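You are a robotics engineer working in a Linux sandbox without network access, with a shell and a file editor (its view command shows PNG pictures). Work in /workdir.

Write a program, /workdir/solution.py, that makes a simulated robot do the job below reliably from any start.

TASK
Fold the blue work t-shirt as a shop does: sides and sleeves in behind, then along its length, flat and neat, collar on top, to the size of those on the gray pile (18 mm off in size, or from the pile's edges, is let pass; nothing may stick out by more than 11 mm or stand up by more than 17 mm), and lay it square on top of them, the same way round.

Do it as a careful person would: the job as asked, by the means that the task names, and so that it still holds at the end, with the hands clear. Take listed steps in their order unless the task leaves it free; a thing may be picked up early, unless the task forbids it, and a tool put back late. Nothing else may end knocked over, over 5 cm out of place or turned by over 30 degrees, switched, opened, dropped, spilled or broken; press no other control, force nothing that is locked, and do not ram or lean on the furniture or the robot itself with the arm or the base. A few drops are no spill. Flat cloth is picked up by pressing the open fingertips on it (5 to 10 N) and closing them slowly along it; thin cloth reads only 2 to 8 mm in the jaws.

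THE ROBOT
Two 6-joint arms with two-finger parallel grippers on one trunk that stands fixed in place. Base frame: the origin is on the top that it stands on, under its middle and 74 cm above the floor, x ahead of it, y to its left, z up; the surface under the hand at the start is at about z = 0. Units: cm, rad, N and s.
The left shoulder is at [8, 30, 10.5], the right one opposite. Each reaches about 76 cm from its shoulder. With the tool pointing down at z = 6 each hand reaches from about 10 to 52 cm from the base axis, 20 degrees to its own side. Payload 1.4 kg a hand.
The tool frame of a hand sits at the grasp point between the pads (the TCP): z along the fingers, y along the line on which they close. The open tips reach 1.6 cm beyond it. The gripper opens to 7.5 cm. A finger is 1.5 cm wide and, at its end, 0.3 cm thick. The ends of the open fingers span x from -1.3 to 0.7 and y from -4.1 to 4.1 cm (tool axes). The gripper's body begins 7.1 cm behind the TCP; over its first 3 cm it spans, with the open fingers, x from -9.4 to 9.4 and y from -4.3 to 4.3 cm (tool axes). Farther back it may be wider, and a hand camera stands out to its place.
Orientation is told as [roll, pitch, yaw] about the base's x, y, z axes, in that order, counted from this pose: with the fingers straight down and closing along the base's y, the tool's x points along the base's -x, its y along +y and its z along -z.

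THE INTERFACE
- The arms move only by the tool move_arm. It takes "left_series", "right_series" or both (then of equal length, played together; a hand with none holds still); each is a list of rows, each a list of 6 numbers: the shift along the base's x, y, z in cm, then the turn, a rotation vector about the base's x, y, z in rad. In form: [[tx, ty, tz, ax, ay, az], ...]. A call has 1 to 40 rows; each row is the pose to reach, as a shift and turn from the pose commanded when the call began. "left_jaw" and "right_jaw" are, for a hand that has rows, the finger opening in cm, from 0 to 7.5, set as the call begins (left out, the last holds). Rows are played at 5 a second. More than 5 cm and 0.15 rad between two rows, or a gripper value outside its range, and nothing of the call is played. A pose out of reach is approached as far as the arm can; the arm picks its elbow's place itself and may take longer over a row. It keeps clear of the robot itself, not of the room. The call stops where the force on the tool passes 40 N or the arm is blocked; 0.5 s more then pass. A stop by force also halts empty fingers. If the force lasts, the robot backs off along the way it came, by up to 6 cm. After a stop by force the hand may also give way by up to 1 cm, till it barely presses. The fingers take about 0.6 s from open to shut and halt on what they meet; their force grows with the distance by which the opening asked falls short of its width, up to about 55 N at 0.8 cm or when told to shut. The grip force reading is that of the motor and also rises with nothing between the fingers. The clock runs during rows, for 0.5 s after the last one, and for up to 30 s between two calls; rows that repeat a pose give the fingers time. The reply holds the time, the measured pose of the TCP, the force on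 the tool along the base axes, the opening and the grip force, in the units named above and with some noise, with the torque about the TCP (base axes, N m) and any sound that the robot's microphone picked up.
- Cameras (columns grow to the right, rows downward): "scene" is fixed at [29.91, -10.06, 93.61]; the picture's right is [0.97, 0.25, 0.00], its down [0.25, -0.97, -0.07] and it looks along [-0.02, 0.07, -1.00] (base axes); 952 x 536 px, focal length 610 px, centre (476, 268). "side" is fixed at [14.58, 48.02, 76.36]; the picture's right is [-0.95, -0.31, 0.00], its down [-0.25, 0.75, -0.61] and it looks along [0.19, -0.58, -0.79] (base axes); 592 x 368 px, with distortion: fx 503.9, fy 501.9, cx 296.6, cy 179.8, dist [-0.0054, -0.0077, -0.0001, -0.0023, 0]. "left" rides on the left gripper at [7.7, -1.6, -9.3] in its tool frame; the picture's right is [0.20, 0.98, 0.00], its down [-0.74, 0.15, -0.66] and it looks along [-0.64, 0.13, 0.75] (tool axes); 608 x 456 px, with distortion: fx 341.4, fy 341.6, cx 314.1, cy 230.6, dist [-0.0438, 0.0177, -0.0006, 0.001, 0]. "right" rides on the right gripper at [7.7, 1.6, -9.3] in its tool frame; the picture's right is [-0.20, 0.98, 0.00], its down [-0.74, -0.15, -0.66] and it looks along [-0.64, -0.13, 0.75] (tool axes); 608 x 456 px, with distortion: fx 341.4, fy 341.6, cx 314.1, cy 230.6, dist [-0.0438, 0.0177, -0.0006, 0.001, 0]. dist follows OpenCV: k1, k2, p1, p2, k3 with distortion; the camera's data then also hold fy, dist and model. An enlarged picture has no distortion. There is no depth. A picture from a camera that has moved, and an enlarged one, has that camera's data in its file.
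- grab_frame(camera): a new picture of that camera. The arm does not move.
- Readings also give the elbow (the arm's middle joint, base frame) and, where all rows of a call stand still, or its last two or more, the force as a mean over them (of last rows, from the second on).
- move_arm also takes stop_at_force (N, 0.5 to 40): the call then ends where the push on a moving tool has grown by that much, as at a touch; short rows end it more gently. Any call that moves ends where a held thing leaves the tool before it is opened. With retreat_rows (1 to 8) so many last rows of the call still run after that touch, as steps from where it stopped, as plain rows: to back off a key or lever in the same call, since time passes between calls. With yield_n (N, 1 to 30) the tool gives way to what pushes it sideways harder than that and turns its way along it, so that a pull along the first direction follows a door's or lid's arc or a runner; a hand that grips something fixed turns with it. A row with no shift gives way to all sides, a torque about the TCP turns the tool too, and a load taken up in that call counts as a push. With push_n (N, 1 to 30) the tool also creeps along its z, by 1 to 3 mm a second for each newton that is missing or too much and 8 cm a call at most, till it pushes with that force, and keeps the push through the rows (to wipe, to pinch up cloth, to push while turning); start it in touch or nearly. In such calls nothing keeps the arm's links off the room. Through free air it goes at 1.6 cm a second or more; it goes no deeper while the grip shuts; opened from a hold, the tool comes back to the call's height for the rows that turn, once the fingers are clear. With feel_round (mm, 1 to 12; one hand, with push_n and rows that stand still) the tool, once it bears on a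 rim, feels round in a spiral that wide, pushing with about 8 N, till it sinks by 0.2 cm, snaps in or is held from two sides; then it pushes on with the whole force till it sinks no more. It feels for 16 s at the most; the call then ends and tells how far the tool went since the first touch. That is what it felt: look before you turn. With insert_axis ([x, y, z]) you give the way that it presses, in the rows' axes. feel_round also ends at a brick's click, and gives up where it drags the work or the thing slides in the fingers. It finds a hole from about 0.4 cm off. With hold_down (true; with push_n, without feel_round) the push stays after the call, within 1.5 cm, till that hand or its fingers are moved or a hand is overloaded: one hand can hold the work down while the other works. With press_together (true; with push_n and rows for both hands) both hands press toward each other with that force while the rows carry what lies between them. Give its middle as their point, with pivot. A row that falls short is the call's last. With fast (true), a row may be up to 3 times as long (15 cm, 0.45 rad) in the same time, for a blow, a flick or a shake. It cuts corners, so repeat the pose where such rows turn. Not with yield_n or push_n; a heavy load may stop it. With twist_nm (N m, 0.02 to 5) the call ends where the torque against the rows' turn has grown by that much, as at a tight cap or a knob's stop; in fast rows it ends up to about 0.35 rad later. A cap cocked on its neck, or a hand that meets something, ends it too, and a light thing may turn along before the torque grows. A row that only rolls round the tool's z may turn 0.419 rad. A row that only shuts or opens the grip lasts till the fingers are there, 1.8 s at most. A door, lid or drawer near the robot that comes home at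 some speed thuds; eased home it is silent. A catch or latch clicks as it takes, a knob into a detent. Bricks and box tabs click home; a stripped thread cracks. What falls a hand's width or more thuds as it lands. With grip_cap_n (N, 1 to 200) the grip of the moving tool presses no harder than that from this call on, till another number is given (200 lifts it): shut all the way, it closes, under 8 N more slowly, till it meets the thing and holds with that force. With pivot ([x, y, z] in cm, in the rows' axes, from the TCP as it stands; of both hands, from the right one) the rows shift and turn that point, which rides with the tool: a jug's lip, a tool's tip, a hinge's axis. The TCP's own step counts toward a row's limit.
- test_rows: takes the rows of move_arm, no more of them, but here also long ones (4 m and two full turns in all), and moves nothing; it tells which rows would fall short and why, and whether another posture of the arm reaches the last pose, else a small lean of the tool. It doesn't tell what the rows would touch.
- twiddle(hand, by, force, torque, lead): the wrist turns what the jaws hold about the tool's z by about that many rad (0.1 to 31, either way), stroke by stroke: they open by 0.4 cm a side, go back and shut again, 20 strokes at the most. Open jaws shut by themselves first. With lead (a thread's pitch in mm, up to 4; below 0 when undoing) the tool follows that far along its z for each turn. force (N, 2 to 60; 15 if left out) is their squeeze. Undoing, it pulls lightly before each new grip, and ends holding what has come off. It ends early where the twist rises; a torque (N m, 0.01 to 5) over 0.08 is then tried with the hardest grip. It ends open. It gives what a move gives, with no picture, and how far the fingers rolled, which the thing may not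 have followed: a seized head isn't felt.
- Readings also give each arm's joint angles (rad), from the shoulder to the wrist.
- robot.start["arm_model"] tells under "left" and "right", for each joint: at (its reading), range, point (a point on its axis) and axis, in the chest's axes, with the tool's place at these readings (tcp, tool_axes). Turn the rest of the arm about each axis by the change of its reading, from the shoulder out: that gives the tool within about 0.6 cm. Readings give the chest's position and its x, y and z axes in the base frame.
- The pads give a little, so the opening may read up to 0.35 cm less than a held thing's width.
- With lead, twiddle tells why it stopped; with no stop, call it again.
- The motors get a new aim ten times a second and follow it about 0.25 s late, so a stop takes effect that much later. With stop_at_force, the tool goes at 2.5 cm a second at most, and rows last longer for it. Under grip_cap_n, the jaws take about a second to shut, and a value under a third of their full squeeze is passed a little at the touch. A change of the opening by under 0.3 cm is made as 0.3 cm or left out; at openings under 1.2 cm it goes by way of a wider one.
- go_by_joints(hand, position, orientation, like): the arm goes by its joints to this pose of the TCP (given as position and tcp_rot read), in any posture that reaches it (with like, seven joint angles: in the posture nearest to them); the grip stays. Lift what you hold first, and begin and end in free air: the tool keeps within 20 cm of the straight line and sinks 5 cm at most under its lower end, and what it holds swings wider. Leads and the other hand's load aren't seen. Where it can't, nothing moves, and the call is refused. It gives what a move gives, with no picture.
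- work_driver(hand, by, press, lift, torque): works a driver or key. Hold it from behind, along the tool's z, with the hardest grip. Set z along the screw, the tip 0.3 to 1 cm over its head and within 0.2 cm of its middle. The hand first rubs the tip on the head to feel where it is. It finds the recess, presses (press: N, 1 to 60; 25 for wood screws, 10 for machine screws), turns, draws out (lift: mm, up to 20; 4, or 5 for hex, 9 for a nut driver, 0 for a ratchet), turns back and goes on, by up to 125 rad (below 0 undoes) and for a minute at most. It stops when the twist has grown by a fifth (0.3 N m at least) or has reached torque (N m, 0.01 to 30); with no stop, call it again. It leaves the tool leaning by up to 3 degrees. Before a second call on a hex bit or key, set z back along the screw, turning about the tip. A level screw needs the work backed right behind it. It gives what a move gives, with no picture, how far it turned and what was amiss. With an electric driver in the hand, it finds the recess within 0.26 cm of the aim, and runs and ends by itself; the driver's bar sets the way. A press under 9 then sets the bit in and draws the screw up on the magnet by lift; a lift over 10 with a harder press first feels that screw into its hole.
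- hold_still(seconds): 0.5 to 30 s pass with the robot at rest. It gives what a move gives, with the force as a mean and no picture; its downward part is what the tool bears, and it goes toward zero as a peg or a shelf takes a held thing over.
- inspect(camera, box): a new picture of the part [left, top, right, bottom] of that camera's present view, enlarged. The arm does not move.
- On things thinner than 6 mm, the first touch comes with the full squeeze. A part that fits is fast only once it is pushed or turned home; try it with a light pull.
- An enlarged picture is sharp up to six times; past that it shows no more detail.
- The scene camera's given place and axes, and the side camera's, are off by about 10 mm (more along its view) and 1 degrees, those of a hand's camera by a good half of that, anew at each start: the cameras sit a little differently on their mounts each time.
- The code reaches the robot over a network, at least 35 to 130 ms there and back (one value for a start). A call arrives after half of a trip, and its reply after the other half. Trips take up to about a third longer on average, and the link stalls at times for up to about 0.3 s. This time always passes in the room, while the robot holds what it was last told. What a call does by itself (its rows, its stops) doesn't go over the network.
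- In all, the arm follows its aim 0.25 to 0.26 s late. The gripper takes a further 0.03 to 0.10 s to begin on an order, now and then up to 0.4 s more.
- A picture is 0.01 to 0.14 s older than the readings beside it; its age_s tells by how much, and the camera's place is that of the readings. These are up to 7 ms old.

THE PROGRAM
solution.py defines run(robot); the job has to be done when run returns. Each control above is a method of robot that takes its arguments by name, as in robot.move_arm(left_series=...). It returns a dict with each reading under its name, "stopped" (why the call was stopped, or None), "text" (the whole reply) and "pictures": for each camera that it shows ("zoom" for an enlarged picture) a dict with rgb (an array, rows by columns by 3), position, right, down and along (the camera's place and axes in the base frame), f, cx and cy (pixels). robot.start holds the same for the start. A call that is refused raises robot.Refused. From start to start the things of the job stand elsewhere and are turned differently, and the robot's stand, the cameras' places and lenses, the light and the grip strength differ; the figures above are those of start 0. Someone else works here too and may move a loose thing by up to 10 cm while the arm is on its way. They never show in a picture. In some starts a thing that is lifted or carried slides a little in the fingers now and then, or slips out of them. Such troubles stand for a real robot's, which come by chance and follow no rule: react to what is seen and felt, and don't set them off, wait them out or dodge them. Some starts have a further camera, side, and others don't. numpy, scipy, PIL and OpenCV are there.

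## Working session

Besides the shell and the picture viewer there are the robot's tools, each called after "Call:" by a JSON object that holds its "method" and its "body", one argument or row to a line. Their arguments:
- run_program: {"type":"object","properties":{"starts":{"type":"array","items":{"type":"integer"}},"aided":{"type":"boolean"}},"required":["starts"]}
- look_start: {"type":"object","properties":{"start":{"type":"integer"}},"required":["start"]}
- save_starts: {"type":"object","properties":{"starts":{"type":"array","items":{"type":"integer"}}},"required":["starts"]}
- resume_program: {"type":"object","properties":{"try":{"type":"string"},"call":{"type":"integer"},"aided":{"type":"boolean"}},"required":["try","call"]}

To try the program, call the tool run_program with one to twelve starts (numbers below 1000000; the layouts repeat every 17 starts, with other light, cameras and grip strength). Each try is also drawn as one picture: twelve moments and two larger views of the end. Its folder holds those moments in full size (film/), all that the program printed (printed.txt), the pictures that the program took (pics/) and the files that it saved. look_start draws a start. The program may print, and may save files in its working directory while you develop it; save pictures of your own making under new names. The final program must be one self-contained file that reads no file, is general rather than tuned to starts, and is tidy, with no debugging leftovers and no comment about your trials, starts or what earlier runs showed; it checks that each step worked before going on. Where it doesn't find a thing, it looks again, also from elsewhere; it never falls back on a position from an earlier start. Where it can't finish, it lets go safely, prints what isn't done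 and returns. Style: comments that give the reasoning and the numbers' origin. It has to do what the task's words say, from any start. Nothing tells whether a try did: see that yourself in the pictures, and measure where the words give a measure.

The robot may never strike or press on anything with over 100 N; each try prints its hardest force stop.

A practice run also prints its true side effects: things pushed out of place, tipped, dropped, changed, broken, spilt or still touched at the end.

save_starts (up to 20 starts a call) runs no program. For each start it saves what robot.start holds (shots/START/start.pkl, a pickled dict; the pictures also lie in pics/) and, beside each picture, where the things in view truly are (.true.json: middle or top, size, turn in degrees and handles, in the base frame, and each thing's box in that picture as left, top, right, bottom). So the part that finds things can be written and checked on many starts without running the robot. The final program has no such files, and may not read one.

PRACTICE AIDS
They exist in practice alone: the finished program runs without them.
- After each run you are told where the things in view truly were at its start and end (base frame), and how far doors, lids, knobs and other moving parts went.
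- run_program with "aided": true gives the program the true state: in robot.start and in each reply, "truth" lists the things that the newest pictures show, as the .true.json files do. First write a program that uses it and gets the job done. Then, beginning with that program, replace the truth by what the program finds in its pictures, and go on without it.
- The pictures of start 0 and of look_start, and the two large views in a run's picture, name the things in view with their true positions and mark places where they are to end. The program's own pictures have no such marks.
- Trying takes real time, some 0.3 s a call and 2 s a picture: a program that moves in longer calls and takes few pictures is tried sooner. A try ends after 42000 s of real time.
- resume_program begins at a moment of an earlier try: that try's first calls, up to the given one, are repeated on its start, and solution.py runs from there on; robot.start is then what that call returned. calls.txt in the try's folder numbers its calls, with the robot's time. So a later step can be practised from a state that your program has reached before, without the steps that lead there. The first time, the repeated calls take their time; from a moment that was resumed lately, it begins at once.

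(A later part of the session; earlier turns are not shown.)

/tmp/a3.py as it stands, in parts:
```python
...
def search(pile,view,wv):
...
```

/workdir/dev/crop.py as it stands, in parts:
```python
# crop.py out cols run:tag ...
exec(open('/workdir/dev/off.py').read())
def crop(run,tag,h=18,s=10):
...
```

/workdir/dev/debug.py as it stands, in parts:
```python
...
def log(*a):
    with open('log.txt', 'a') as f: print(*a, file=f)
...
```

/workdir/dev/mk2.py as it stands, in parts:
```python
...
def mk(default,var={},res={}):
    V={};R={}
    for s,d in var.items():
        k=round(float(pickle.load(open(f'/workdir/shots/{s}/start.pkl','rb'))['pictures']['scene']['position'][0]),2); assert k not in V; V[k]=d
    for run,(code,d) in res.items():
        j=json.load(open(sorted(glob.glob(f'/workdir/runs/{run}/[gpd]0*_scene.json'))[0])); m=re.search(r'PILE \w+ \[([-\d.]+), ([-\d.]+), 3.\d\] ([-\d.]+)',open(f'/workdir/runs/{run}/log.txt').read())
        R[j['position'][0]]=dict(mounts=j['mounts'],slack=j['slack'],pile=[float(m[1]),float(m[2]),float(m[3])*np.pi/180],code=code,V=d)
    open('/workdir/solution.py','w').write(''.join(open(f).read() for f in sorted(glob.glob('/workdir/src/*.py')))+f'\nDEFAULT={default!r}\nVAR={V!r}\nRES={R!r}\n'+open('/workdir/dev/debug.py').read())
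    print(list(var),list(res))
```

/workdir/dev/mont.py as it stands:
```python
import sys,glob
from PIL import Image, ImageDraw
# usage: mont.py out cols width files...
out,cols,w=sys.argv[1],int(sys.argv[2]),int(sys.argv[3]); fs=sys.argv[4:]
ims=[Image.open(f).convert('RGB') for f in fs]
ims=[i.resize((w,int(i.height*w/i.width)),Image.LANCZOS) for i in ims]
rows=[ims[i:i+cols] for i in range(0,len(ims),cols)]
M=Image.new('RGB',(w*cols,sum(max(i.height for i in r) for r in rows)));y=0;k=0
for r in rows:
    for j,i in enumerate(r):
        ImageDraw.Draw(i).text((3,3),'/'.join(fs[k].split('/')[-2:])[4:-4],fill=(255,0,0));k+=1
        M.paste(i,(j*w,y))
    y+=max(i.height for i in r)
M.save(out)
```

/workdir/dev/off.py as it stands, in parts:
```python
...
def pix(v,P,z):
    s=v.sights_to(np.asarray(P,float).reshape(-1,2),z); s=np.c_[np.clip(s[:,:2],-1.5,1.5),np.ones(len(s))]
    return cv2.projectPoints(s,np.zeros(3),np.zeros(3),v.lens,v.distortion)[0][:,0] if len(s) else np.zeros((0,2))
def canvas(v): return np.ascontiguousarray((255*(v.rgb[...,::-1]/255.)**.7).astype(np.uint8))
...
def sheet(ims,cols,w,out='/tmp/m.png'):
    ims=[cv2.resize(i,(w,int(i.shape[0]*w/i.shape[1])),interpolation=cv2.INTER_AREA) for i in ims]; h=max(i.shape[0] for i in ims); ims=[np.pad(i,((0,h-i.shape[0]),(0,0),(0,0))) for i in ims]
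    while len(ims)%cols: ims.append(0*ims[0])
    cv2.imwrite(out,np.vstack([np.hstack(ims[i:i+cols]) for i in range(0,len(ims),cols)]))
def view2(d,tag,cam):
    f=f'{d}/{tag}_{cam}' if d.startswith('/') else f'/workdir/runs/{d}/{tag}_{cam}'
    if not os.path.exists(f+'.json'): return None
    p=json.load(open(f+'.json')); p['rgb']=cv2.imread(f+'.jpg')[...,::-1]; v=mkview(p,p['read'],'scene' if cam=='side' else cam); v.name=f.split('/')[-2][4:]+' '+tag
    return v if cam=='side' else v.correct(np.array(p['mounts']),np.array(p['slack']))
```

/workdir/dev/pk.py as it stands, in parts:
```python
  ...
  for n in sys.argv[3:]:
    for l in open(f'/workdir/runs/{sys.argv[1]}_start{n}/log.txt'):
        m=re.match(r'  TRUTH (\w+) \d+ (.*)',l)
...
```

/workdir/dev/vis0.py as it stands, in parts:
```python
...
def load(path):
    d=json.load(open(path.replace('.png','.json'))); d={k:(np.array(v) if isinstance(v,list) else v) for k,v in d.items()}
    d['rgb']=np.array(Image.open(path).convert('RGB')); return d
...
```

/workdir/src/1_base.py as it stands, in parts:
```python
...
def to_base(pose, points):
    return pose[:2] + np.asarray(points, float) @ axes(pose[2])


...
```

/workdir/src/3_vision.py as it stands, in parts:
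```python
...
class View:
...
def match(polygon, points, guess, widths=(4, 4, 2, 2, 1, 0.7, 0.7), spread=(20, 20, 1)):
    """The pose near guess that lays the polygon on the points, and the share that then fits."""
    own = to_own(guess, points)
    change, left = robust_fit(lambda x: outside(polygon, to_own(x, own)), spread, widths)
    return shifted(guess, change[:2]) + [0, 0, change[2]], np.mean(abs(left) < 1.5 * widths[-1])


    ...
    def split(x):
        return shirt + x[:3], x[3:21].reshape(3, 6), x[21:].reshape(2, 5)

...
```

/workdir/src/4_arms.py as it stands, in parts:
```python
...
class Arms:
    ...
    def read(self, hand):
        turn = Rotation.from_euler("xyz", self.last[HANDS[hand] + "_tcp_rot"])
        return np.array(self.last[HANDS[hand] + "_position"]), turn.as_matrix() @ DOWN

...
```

View /tmp/c1.png

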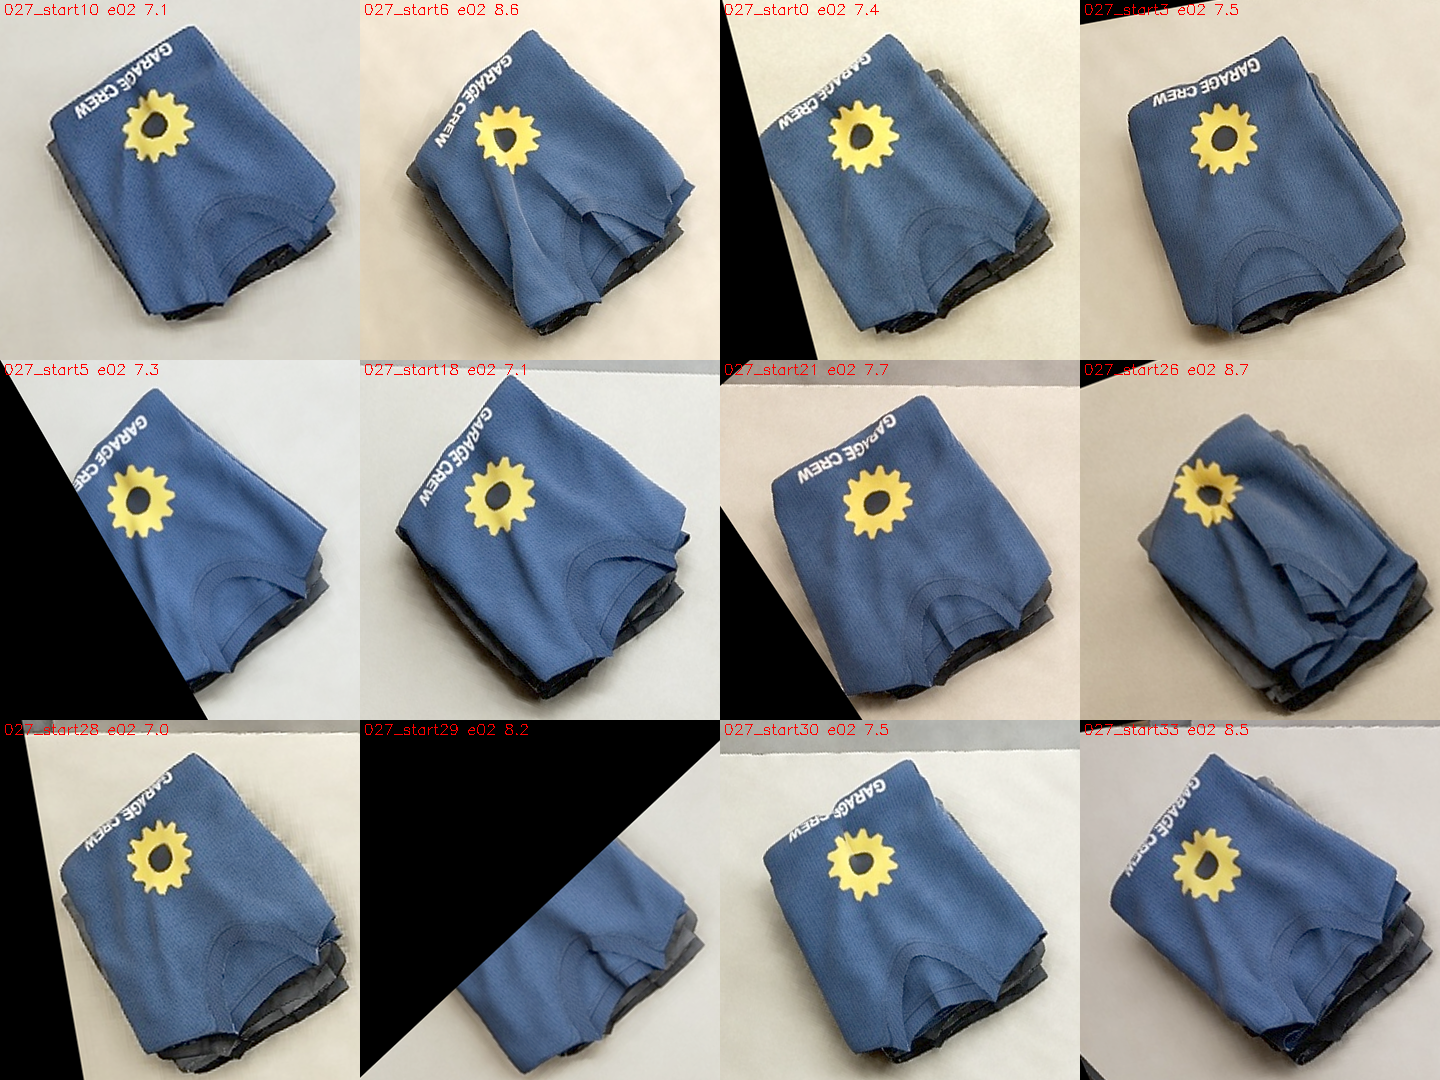

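View /tmp/c2.png

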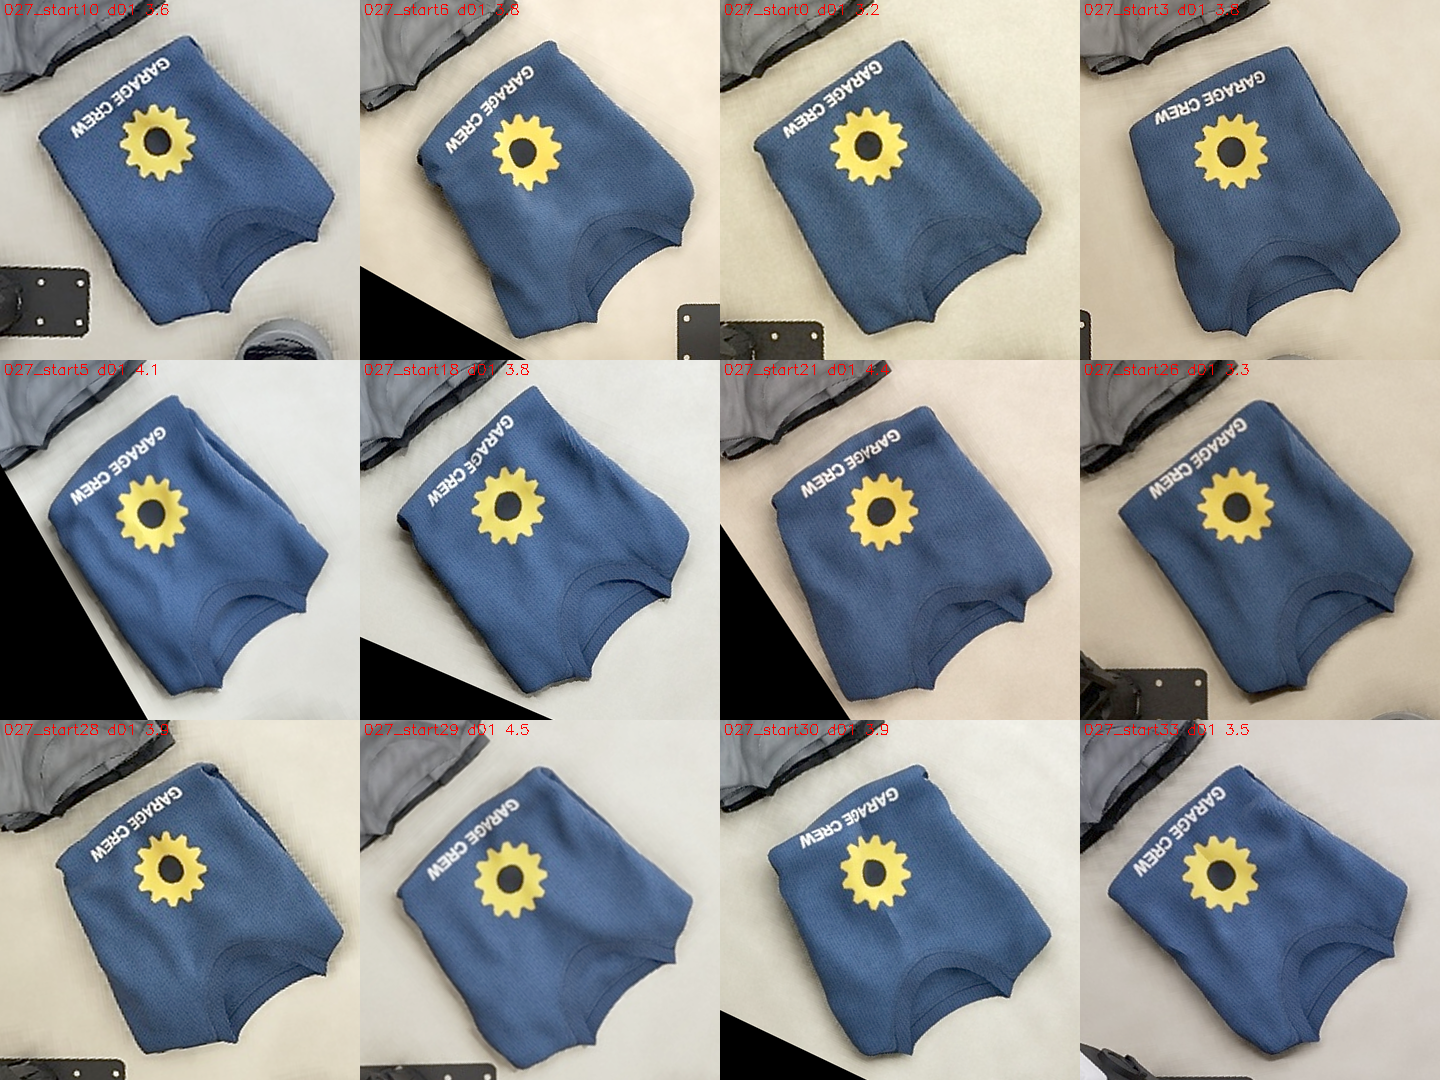

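```bash
cd /workdir; grep "TRUTH z01\|TRUTH d01" runs/027_start0/log.txt; python3 -c "
import json
for t in json.load(open('runs/027_start0/z01_scene.json'))['truth']: print(t)"; cat dev/drag.py; for n in 10 6 0 3 5 18 21 26 28 29 30 33; do echo -n "$n: "; grep "PILE" runs/027_start$n/log.txt | awk '{printf "%s %s%s%s %s | ",$2,$3,$4,$5,$6}'; echo; done
```

```text
  TRUTH d01 86 {"centre": [23.4, 12.8, 1.2], "corners": [[37.6, 11.4, 2.0], [27.7, 26.3, 1.7], [8.5, 15.7, 1.0], [20.2, -2.0, 1.9]], "top_z": 3.2, "own_corners": [[15.5, 2.7, 0.5], [11.9, 10.3, 0.7], [19.4, 6.0, 1.5], [17.2, 14.3, 1.3]], "lies_open": 0.27, "neck": [14.0, 5.2, 0.4]}
  TRUTH z01 129 {"centre": [45.0, 37.9, 5.3], "corners": [[57.1, 45.2, 4.7], [35.4, 49.6, 4.4], [32.8, 28.8, 4.5], [55.5, 27.7, 6.3]], "top_z": 7.4, "own_corners": [[32.4, 36.3, 5.5], [34.1, 43.2, 5.1], [37.5, 35.4, 5.5], [41.2, 43.1, 5.0]], "lies_open": 0.27, "neck": [33.4, 38.5, 5.0]}
{'name': 'blue work t-shirt', 'centre': [45.0, 37.9, 5.3], 'corners': [[57.1, 45.2, 4.7], [35.4, 49.6, 4.4], [32.8, 28.8, 4.5], [55.5, 27.7, 6.3]], 'top_z': 7.4, 'own_corners': [[32.4, 36.3, 5.5], [34.1, 43.2, 5.1], [37.5, 35.4, 5.5], [41.2, 43.1, 5.0]], 'lies_open': 0.27, 'neck': [33.4, 38.5, 5.0]}
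{'name': 'white wash tub', 'centre': [7.0, -56.0, 3.5], 'size': [22.4, 29.4, 7.0], 'yaw': 90.0, 'tilt': 0, 'foot_top_z': [0.0, 7.0]}
{'name': 'folded gray t-shirt', 'centre': [44.3, 38.3, 3.1], 'size': [21.5, 24.4, 2.1], 'yaw': 82.0, 'tilt': 0, 'foot_top_z': [2.1, 4.1]}
{'name': 'folded gray t-shirt', 'centre': [43.3, 38.7, 1.0], 'size': [21.5, 24.4, 2.1], 'yaw': 80.0, 'tilt': 0, 'foot_top_z': [-0.2, 2.2]}
# pile displacement during the draw against hand place (pile axes)
import re,sys,glob,json,numpy as np
for d in sys.argv[1:]:
  for run in sorted(glob.glob(f'/workdir/runs/{d}_start*')):
    p0=None;out=[]
    for f in sorted(glob.glob(run+'/d[0-9][0-9]_scene.json'))+sorted(glob.glob(run+'/e[0-9][0-9]_scene.json'))[-1:]:
        j=json.load(open(f)); t=[t for t in j.get('truth') or [] if 'gray' in t['name'] and t['centre'][2]>2]
        if not t or 'read' not in j: continue
        p=np.r_[t[0]['centre'][:2],t[0]['yaw']-90]
        if p0 is None: p0=p
        a=np.radians(p0[2]); F=np.array([[np.cos(a),np.sin(a)],[-np.sin(a),np.cos(a)]]); hand=np.array(j['read']['left_position']); h=F@(hand[:2]-p0[:2])
        if j['read']['left_gripper_width']<1.5 or '/e' in f: out.append('%.0f,%.0f,z%.0f: %.1f,%.1f %.0f°'%(*h,hand[2]-1.7,*(F@(p[:2]-p0[:2])),p[2]-p0[2]))
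    print(run.split('/')[-1],' | '.join(out[1:]))
10: s01 [36.2,38.5,3.1] -22.0 | s01 [35.1,38.1,1.0] -25.0 | q02 [42.5,26.5,2.9] 28.0 | q02 [41.8,25.7,1.0] 26.0 | q03 [42.5,26.5,3.1] 28.0 | q03 [41.9,25.7,1.0] 26.0 | q05 [41.6,27.5,2.9] 35.0 | q05 [41.1,26.6,1.0] 33.0 | q06 [41.4,27.6,3.1] 36.0 | q06 [41.0,26.7,1.0] 34.0 | f01 [39.6,38.0,3.1] -24.0 | f01 [38.5,37.6,1.0] -27.0 | 
6: s01 [37.7,22.2,3.1] -21.0 | s01 [36.7,21.9,1.0] -24.0 | q02 [43.2,11.2,2.9] 41.0 | q02 [42.9,10.2,1.0] 39.0 | d02 [43.0,10.2,1.0] 39.0 | d02 [43.2,11.1,3.1] 42.0 | d04 [43.3,11.1,3.1] 42.0 | f01 [41.0,20.3,3.1] -21.0 | f02 [39.8,19.1,1.0] -13.0 | 
0: s01 [43.9,37.5,3.1] -10.0 | s01 [43.0,37.9,1.0] -12.0 | q02 [46.5,29.4,2.9] 36.0 | q02 [46.1,28.5,1.0] 33.0 | q03 [46.5,29.4,3.1] 36.0 | f01 [44.3,38.3,3.1] -8.0 | f01 [43.3,38.7,1.0] -10.0 | 
3: s01 [42.9,24.5,3.1] -14.0 | s01 [42.0,24.6,1.0] -17.0 | q02 [47.0,15.8,2.9] 28.0 | q02 [46.3,14.9,1.0] 26.0 | d02 [46.4,14.9,1.0] 26.0 | d02 [47.0,15.8,3.1] 29.0 | f02 [44.7,23.8,3.1] -14.0 | f02 [43.8,24.2,1.0] -17.0 | 
5: s01 [41.1,38.7,3.1] 12.0 | s01 [40.0,37.4,1.0] 9.0 | q02 [44.9,31.0,2.9] 44.0 | q02 [44.7,30.0,1.0] 41.0 | q03 [44.9,31.0,3.1] 44.0 | f01 [41.8,38.6,3.1] 9.0 | f01 [40.7,37.4,1.0] 7.0 | 
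18: s01 [43.7,41.5,3.1] 19.0 | s01 [42.8,40.2,1.0] 16.0 | q02 [47.9,36.5,2.9] 44.0 | q02 [47.8,35.5,1.0] 42.0 | q03 [48.0,36.5,3.1] 44.0 | f01 [45.1,41.1,3.1] 12.0 | f01 [44.1,39.7,1.0] 10.0 | 
21: s01 [45.8,37.7,3.1] -7.0 | s01 [44.9,38.1,1.0] -10.0 | q02 [49.3,30.5,2.9] 34.0 | q02 [48.9,29.6,1.0] 32.0 | q03 [49.4,30.5,3.1] 35.0 | d05 [50.0,30.7,3.1] 32.0 | d05 [49.1,29.8,1.0] 31.0 | f01 [47.7,37.3,3.1] -7.0 | f01 [46.5,37.7,1.0] -8.0 | 
26: s01 [39.1,40.1,3.1] -6.0 | s01 [38.1,40.4,1.0] -9.0 | q02 [43.4,31.5,2.9] 41.0 | q02 [43.1,30.6,1.0] 38.0 | q03 [43.4,31.5,3.1] 41.0 | q03 [43.1,30.5,1.0] 38.0 | d04 [43.7,31.8,3.1] 40.0 | d04 [43.1,30.6,1.0] 38.0 | f01 [40.8,39.4,3.1] -7.0 | f01 [39.5,39.7,1.0] -9.0 | 
28: s01 [45.2,38.1,3.1] 0.0 | s01 [44.3,37.7,1.0] -3.0 | q02 [46.5,29.5,2.9] 35.0 | q02 [46.1,28.6,1.0] 32.0 | q03 [46.6,29.4,3.1] 35.0 | q03 [46.1,28.5,1.0] 33.0 | d05 [46.7,29.4,3.1] 35.0 | d05 [46.2,28.5,1.0] 33.0 | f01 [46.4,35.9,3.1] -2.0 | f01 [44.8,32.6,1.0] 7.0 | 
29: s01 [41.9,39.7,3.1] 15.0 | s01 [40.8,38.4,1.0] 12.0 | q02 [44.7,35.1,2.9] 44.0 | q02 [44.5,34.1,1.0] 41.0 | q03 [44.7,35.0,3.1] 44.0 | q03 [44.6,34.1,1.0] 41.0 | d04 [44.8,35.0,3.1] 44.0 | f01 [41.5,40.3,3.1] 14.0 | f01 [40.4,39.1,1.0] 11.0 | 
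30: s01 [45.8,36.9,3.1] -7.0 | s01 [44.9,37.2,1.0] -10.0 | q02 [49.7,29.9,2.9] 34.0 | q02 [49.2,29.0,1.0] 31.0 | q03 [49.7,29.8,3.1] 34.0 | d01 [49.2,29.0,1.0] 32.0 | f01 [47.3,36.9,3.1] -5.0 | f01 [46.4,37.2,1.0] -8.0 | 
33: s01 [42.9,43.2,3.1] 26.0 | s01 [42.2,42.4,1.0] 23.0 | q02 [45.8,39.9,2.9] 48.0 | q02 [45.7,39.0,1.0] 45.0 | q03 [45.8,39.9,3.1] 48.0 | d05 [47.6,40.9,3.1] 43.0 | d05 [46.7,39.6,1.0] 43.0 | f01 [44.9,44.2,3.1] 22.0 | f01 [43.2,43.4,1.0] 23.0 | 
```

```bash
cd /workdir; python3 dev/mont.py /tmp/m.png 4 450 $(for n in 10 6 0 3 5 18 21 26 28 29 30 33; do ls runs/027_start$n/f0*_left.jpg | tail -1; done)
```

```text
(no output)
```

View /tmp/m.png

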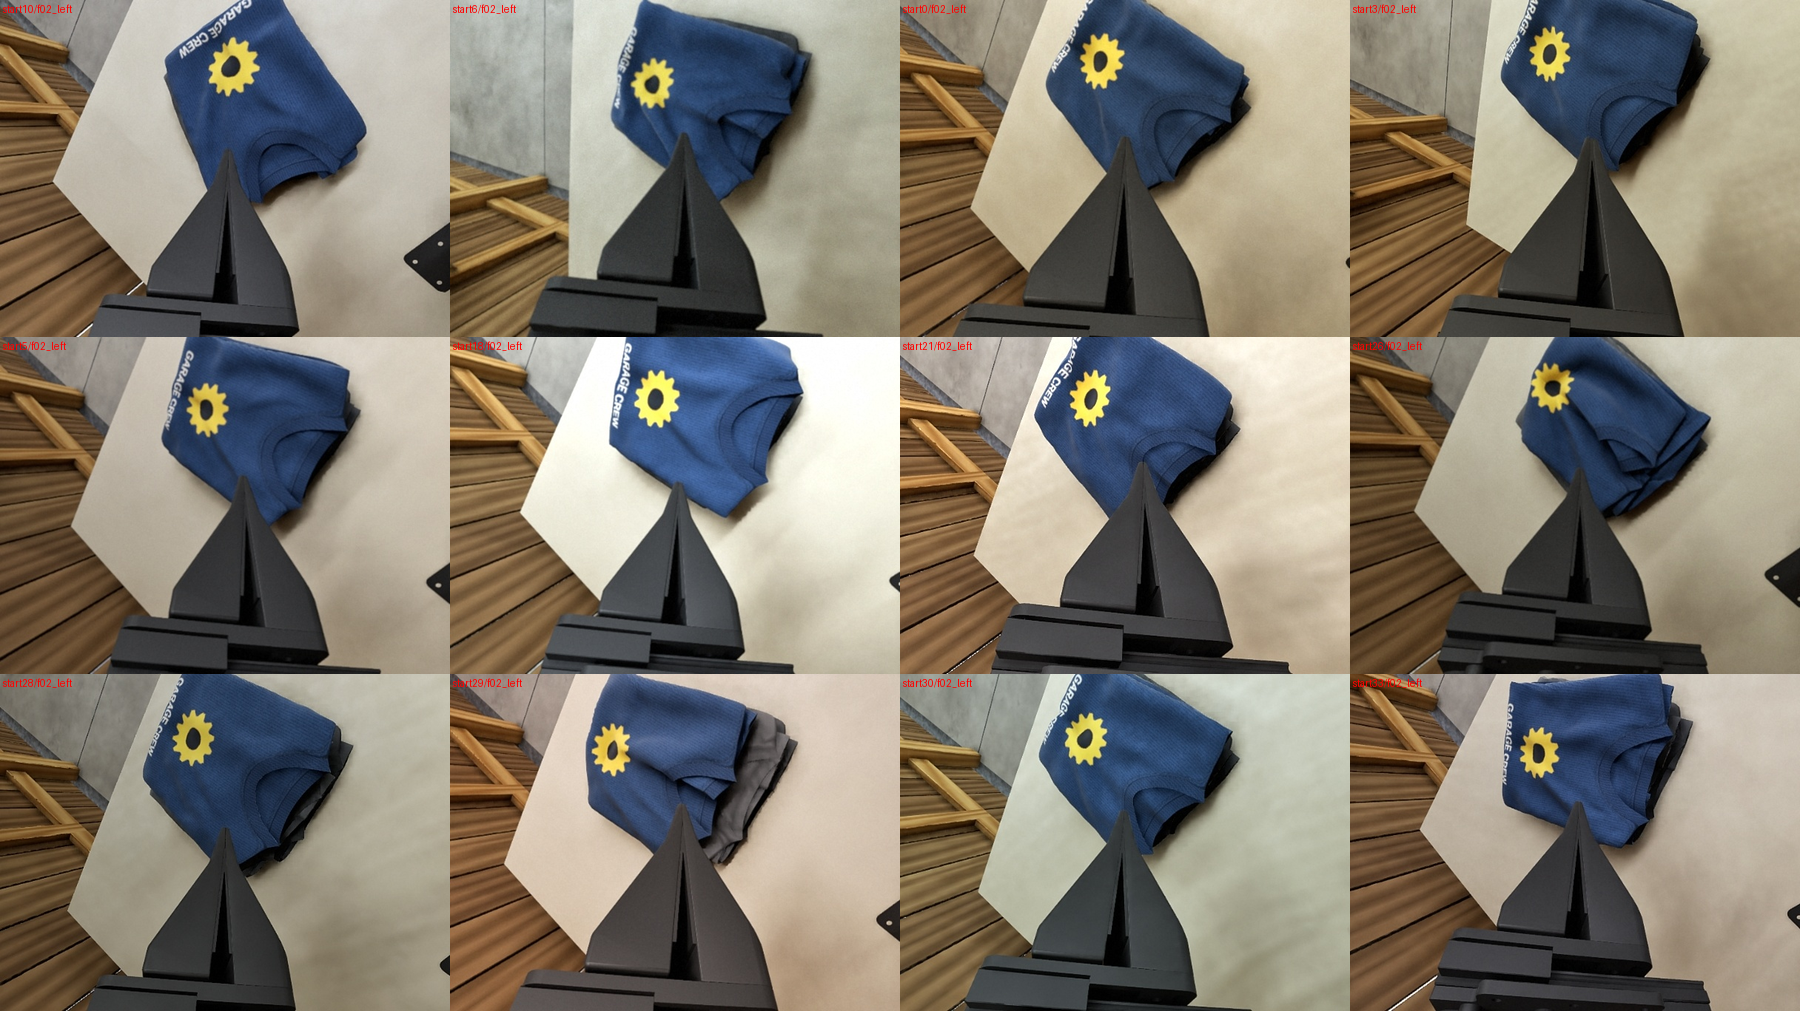

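```bash
cd /workdir; cat > dev/ev.py <<'E'
# ev.py RUN [tag] : blue against the true pile
import re,sys,glob,json,numpy as np
np.set_printoptions(suppress=True,precision=1,linewidth=220,sign=' ',floatmode='fixed')
def frame(a): return np.array([[np.cos(a),np.sin(a)],[-np.sin(a),np.cos(a)]])
def states(run):
    up=lo=None;out={};last=None
    for l in open(run+'/log.txt'):
        m=re.match(r'  TRUTH (\w+) \d+ (.*)',l)
        if m: last=m[1]; out[last]=[json.loads(m[2]),up,lo]
        m=re.match(r'  PILE (\w+) (\[.*\]) (.*)',l)
        if m:
            c=json.loads(m[2]); p=np.r_[c[:2],np.radians(float(m[3]))]
            if c[2]>2: up=p
            else: lo=p
            if m[1]==last: out[last][1:]=up,lo
    return out
if __name__=='__main__':
  for run in sorted(glob.glob(f'/workdir/runs/{sys.argv[1]}_start*'),key=lambda r:int(r.split('start')[1])):
    S=states(run)
    for tag in S:
        if not re.match(sys.argv[2] if len(sys.argv)>2 else 'z01',tag): continue
        t,up,lo=S[tag]; F=frame(up[2]); C=(np.array(t['corners'])[:,:2]-up[:2])@F.T; O=(np.array(t['own_corners'])[:2,:2]-up[:2])@F.T; n=(np.array(t['neck'][:2])-up[:2])@F.T
        C=C[np.lexsort((-np.sign(C[:,1]),np.sign(C[:,0])))]; M=np.sign(C); L=C-C.mean(0); a=np.degrees(np.arctan2((M[:,0]*L[:,1]-M[:,1]*L[:,0]).sum(),(M*L).sum()))
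        h=[s for s in S.values() if s[1] is not None and s[2] is not None][0]
        print('%3s'%run.split('start')[1],tag,'sh',C[0],C[1],'fold',C[2],C[3],'neck',n,'hem',O[:,0],'c',(np.array(t['centre'][:2])-up[:2])@F.T,'a %4.1f'%a,'top',t['top_z'],'| home %.1f %.1f %3.0f'%(np.linalg.norm(up[:2]-h[1][:2]),np.linalg.norm(lo[:2]-h[2][:2]),np.degrees(up[2]-h[1][2])),'lo',(lo[:2]-up[:2])@F.T,'%.0f'%np.degrees(lo[2]-up[2]))
E
python3 dev/ev.py 027 'e01'; echo;  python3 dev/ev.py 027; for n in 10 6 0 3 5 18 21 26 28 29 30 33; do echo -n "$n: "; grep "^side\|^strip" runs/027_start$n/log.txt | sed 's/array//g' | cut -c1-130 | tr '\n' ' '; echo; done
```

```text
  0 e01 sh [-10.3  10.0] [-10.1 -11.0] fold [ 11.9   8.2] [12.3 -9.1] neck [-10.8  -1.2] hem [-11.5 -10.7] c [ 0.8 -0.3] a  0.5 top 8.0 | home 8.5 9.9  46 lo [-0.9 -0.5] -3
  3 e01 sh [-8.4 12.4] [-10.0  -9.6] fold [ 12.9   8.0] [11.1 -9.1] neck [-10.5   3.6] hem [-10.2 -10.6] c [ 1.1  0.1] a -5.2 top 8.1 | home 9.6 10.7  43 lo [-1.0 -0.5] -3
  5 e01 sh [-10.4   9.9] [ -8.8 -12.0] fold [ 10.8   8.0] [12.4 -9.2] neck [-11.5  -0.1] hem [-10.2 -11.6] c [ 0.6 -0.6] a  2.9 top 7.8 | home 8.6 8.8  32 lo [-0.8 -0.6] -3
  6 e01 sh [-9.9 10.8] [-10.1 -11.4] fold [ 10.1   8.0] [12.0 -8.9] neck [-10.6  -1.2] hem [-11.5 -10.7] c [ 0.2 -0.6] a  1.0 top 8.6 | home 12.4 13.3  63 lo [-0.8 -0.5] -3
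 10 e01 sh [-9.4 10.3] [-11.6 -11.0] fold [ 12.1   6.8] [ 11.4 -10.1] neck [-11.0  -2.2] hem [-12.6 -10.7] c [ 0.4 -1.4] a -3.8 top 7.6 | home 12.1 12.8  58 lo [-0.9 -0.5] -2
 18 e01 sh [-12.1   8.6] [-10.0 -12.3] fold [ 9.2  9.1] [12.3 -9.3] neck [-11.5  -3.1] hem [-11.2 -11.7] c [ 0.1 -1.5] a  6.0 top 7.2 | home 6.6 6.9  25 lo [-0.8 -0.6] -2
 21 e01 sh [-8.8 13.1] [ -9.7 -10.9] fold [ 12.3   7.6] [10.7 -9.4] neck [-11.1   0.6] hem [-10.4  -9.6] c [ 0.6  0.2] a -4.5 top 8.5 | home 8.2 9.3  39 lo [-1.2 -0.3] -1
 26 e01 sh [-12.0   6.2] [-10.3 -11.2] fold [ 7.9  9.1] [12.1 -7.8] neck [-7.9 -0.3] hem [-10.2 -11.1] c [ 0.9 -0.6] a  9.1 top 8.7 | home 9.5 11.0  46 lo [-1.2 -0.5] -2
 28 e01 sh [-7.9 10.4] [ -7.5 -13.2] fold [ 12.7   6.8] [ 13.8 -10.8] neck [-9.6 -3.6] hem [-8.9 -9.8] c [ 2.1 -2.0] a  0.2 top 7.1 | home 8.8 9.4  35 lo [-0.9 -0.5] -2
 29 e01 sh [-9.1 13.3] [ -9.2 -10.6] fold [ 12.4   9.7] [12.0 -8.7] neck [-10.5  -0.3] hem [-9.8 -9.7] c [ 1.2  0.5] a -1.5 top 8.2 | home 5.5 5.7  29 lo [-0.8 -0.5] -3
 30 e01 sh [-8.8 12.2] [-10.0 -10.5] fold [ 12.2   8.6] [11.5 -8.4] neck [-10.6   2.7] hem [-11.0 -10.5] c [ 0.6  0.3] a -2.3 top 8.0 | home 8.1 9.3  41 lo [-0.9 -0.4] -2
 33 e01 sh [-12.5   8.2] [ -9.4 -11.6] fold [  9.8  11.1] [12.1 -6.9] neck [-11.2  -0.5] hem [-10.9 -12.0] c [ 0.3  0.4] a  9.1 top 8.5 | home 5.2 5.3  17 lo [-1.5 -0.3] 0

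  0 z01 sh [-10.4  10.0] [-10.1 -11.0] fold [ 11.7   8.6] [12.6 -8.9] neck [-10.8  -1.3] hem [-11.5 -10.8] c [ 0.7 -0.3] a  1.3 top 7.4 | home 0.9 0.9   2 lo [-1.0  0.3] -2
  3 z01 sh [-7.9 12.8] [ -9.9 -10.0] fold [ 12.9   8.4] [11.9 -9.1] neck [-10.5   3.4] hem [-10.2 -10.5] c [ 1.1  0.1] a -4.5 top 7.4 | home 1.9 1.8   0 lo [-1.0  0.2] -3
  5 z01 sh [-10.4   9.6] [ -9.2 -11.3] fold [ 11.1   8.1] [12.8 -9.1] neck [-11.3  -0.4] hem [-10.1 -11.6] c [ 0.7 -0.7] a  2.5 top 7.3 | home 0.7 0.7  -3 lo [-1.3 -1.0] -2
  6 z01 sh [-10.0  10.8] [-10.3 -11.1] fold [ 10.5   7.8] [11.6 -9.6] neck [-10.8  -1.2] hem [-11.6 -10.9] c [ 0.2 -0.7] a -0.5 top 8.4 | home 3.8 4.2   0 lo [-0.7 -1.6] 8
 10 z01 sh [-9.3 10.2] [-11.7 -10.9] fold [ 12.3   6.7] [ 11.5 -10.5] neck [-11.1  -2.1] hem [-12.8 -10.7] c [ 0.3 -1.4] a -4.4 top 7.1 | home 3.4 3.4  -2 lo [-0.8 -0.8] -3
 18 z01 sh [-12.1   8.5] [ -8.2 -12.9] fold [ 10.2   8.7] [12.6 -9.5] neck [-11.6  -3.5] hem [-11.0 -11.6] c [ 0.2 -1.6] a  6.8 top 7.0 | home 1.5 1.4  -7 lo [-1.3 -1.2] -2
 21 z01 sh [-8.6 13.3] [ -9.3 -11.1] fold [ 11.9   8.4] [11.1 -9.6] neck [-10.9   0.4] hem [-10.3  -9.6] c [ 0.8  0.3] a -3.4 top 7.6 | home 1.9 1.6   0 lo [-1.2  0.3] -1
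 26 z01 sh [-12.0   6.2] [-10.2 -11.2] fold [ 7.9  9.2] [12.4 -7.7] neck [-8.0 -0.4] hem [-10.2 -11.1] c [ 0.9 -0.7] a  9.5 top 8.7 | home 1.8 1.6  -1 lo [-1.3  0.1] -2
 28 z01 sh [-7.7 10.4] [ -7.9 -13.4] fold [ 12.8   6.8] [ 13.9 -11.3] neck [-9.7 -3.5] hem [-8.9 -9.6] c [ 2.2 -2.1] a -0.4 top 6.9 | home 2.5 5.1  -2 lo [-1.5 -3.4] 9
 29 z01 sh [-4.7 13.7] [-7.1 -9.7] fold [ 14.6   9.2] [14.5 -9.5] neck [-6.8  0.4] hem [-7.2 -6.5] c [ 4.5  0.6] a -4.5 top 7.6 | home 0.7 0.8  -1 lo [-1.4 -0.9] -3
 30 z01 sh [-8.7 12.3] [-10.0 -10.5] fold [ 12.3   8.7] [11.1 -9.2] neck [-10.6   2.8] hem [-11.0 -10.6] c [ 0.7  0.4] a -3.2 top 7.4 | home 1.5 1.5   2 lo [-0.9  0.2] -3
 33 z01 sh [-12.5   8.2] [ -9.4 -11.5] fold [  9.8  11.4] [12.5 -6.7] neck [-11.3  -0.6] hem [-10.9 -12.1] c [ 0.3  0.4] a  9.6 top 8.5 | home 2.2 1.4  -4 lo [-1.9 -0.1] 1
10: side -1 [ 46.06 -33.78   1.76] 9.947515466448483 side 1 [34.37 12.94 -1.42] 9.881958681289952 strip [35.04 -2.26  0.3 ] 47.78604363790091 [([-0.06,  9.65]), ([-0.02, -9.65]), ([-0.08, 23.89])] 
6: side -1 [ 43.78 -53.49   1.73] 9.964807713439683 side 1 [34.76 -6.8  -1.46] 9.542194102232918 strip [ 34.53 -10.62   0.28] 48.10207674327137 [([-0.04,  9.2 ]), ([-0.01, -9.2 ]), ([-0.05, 24.05])] 
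0: side -1 [ 45.65 -28.51   1.81] 9.820156644152622 side 1 [31.05 17.48 -1.34] 9.994165609204465 strip [34.15 -1.9   0.3 ] 48.31936862269738 [([-0.05,  9.69]), ([-0.02, -9.69]), ([-0.07, 24.16])] 
3: side -1 [ 41.91 -52.18   1.71] 9.96791404376726 side 1 [30.56 -5.59 -1.41] 10.020879810949172 strip [34.23 -7.16  0.21] 48.383725944992904 [([-0.04,  9.43]), ([ 0.  , -9.43]), ([-0.04, 24.19])] 
5: side -1 [ 46.38 -29.38   1.8 ] 9.797701470436117 side 1 [ 42.19 -30.32   1.79] 10.048826673803674 strip [34.69 -1.65  0.25] 47.625469648742694 [([-0.02,  9.52]), ([-0.04, -9.52]), ([-0.06, 23.81])] 
18: side -1 [ 44.92 -27.66   1.75] 9.69283846518813 side 1 [32.81 18.62 -1.4 ] 10.205718554677068 strip [34.98 -2.01  0.22] 49.03644301735035 [([-0.06,  9.64]), ([-0.  , -9.64]), ([-0.06, 24.52])] 
21: side -1 [ 45.73 -32.95   1.79] 9.798493500400133 side 1 [31.68 12.95 -1.37] 10.791428697922232 strip [33.46 -2.1   0.22] 49.01237751502914 [([-0.07,  9.72]), ([ 0.03, -9.72]), ([-0.04, 24.51])] 
26: side -1 [ 45.89 -29.2    1.8 ] 9.801606042510201 side 1 [31.8  16.82 -1.35] 9.697498723546536 strip [35.19 -2.25  0.26] 48.61632249400229 [([-0.02,  9.49]), ([-0.03, -9.49]), ([-0.05, 24.31])] 
28: side -1 [ 44.43 -31.56   1.76] 9.822073238564277 side 1 [33.35 15.09 -1.43] 9.9648924814499 strip [34.13 -2.15  0.24] 48.591258565122004 [([-0.02,  9.79]), ([-0.01, -9.79]), ([-0.04, 24.3 ])] 
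29: side -1 [ 47.04 -27.71   1.76] 9.617507894840758 side 1 [34.27 18.44 -1.38] 10.5853483698906 strip [33.26 -1.59  0.24] 48.67393763196539 [([-0.05,  9.97]), ([ 0.02, -9.97]), ([-0.03, 24.34])] 
30: side -1 [ 46.38 -27.44   1.72] 9.91831927227524 side 1 [34.84 19.68 -1.4 ] 9.720467717113248 strip [34.69 -2.18  0.32] 48.13601293349579 [([-0.03,  9.7 ]), ([-0.03, -9.7 ]), ([-0.06, 24.07])] 
33: side -1 [ 45.69 -28.57   1.72] 9.994905596373886 side 1 [34.61 18.53 -1.4 ] 9.839121841833487 strip [35.01 -2.41  0.29] 48.391855197879615 [([-0.01,  9.36]), ([-0.03, -9.36]), ([-0.04, 24.2 ])] 
```

```bash
cd /workdir; cat > /tmp/w.py <<'E'
exec(open('/workdir/dev/off.py').read())
# top layer pose from collar + gear -> crops in the shirt's axes
def crop(run,tag,pose,x0=-5,x1=52,h=17,s=7):
    v=view2(run,tag,'scene'); X,Y=np.meshgrid(np.arange(x0,x1,1/s),np.arange(-h,h,1/s),indexing='ij'); P=to_base(pose,np.stack([X,Y],-1))
    q=pix(v,P.reshape(-1,2),.8).reshape(*X.shape,2).astype(np.float32); im=cv2.remap(canvas(v),q[...,0],q[...,1],cv2.INTER_CUBIC)
    for y in (-10.3,0,10.3): im[::4,int((y+h)*s)]=(0,0,255)
    cv2.putText(im,f'{run[9:]} {tag}',(3,14),0,.5,(0,0,255),1); return im
ims=[]
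for n in sys.argv[2].split(','):
    run=f'{sys.argv[1]}_start{n}'; L=[l for l in open(f'/workdir/runs/{run}/log.txt') if l.startswith('side')]
    pose=np.array(re.search(r'\[(.*)\]',L[-1])[1].split(),float); ims.append(crop(run,'b03',pose))
sheet(ims,6,280)
E
timeout 200 python3 /tmp/w.py 027 10,6,0,3,5,18,21,26,28,29,30,33
```

```text
(no output)
```

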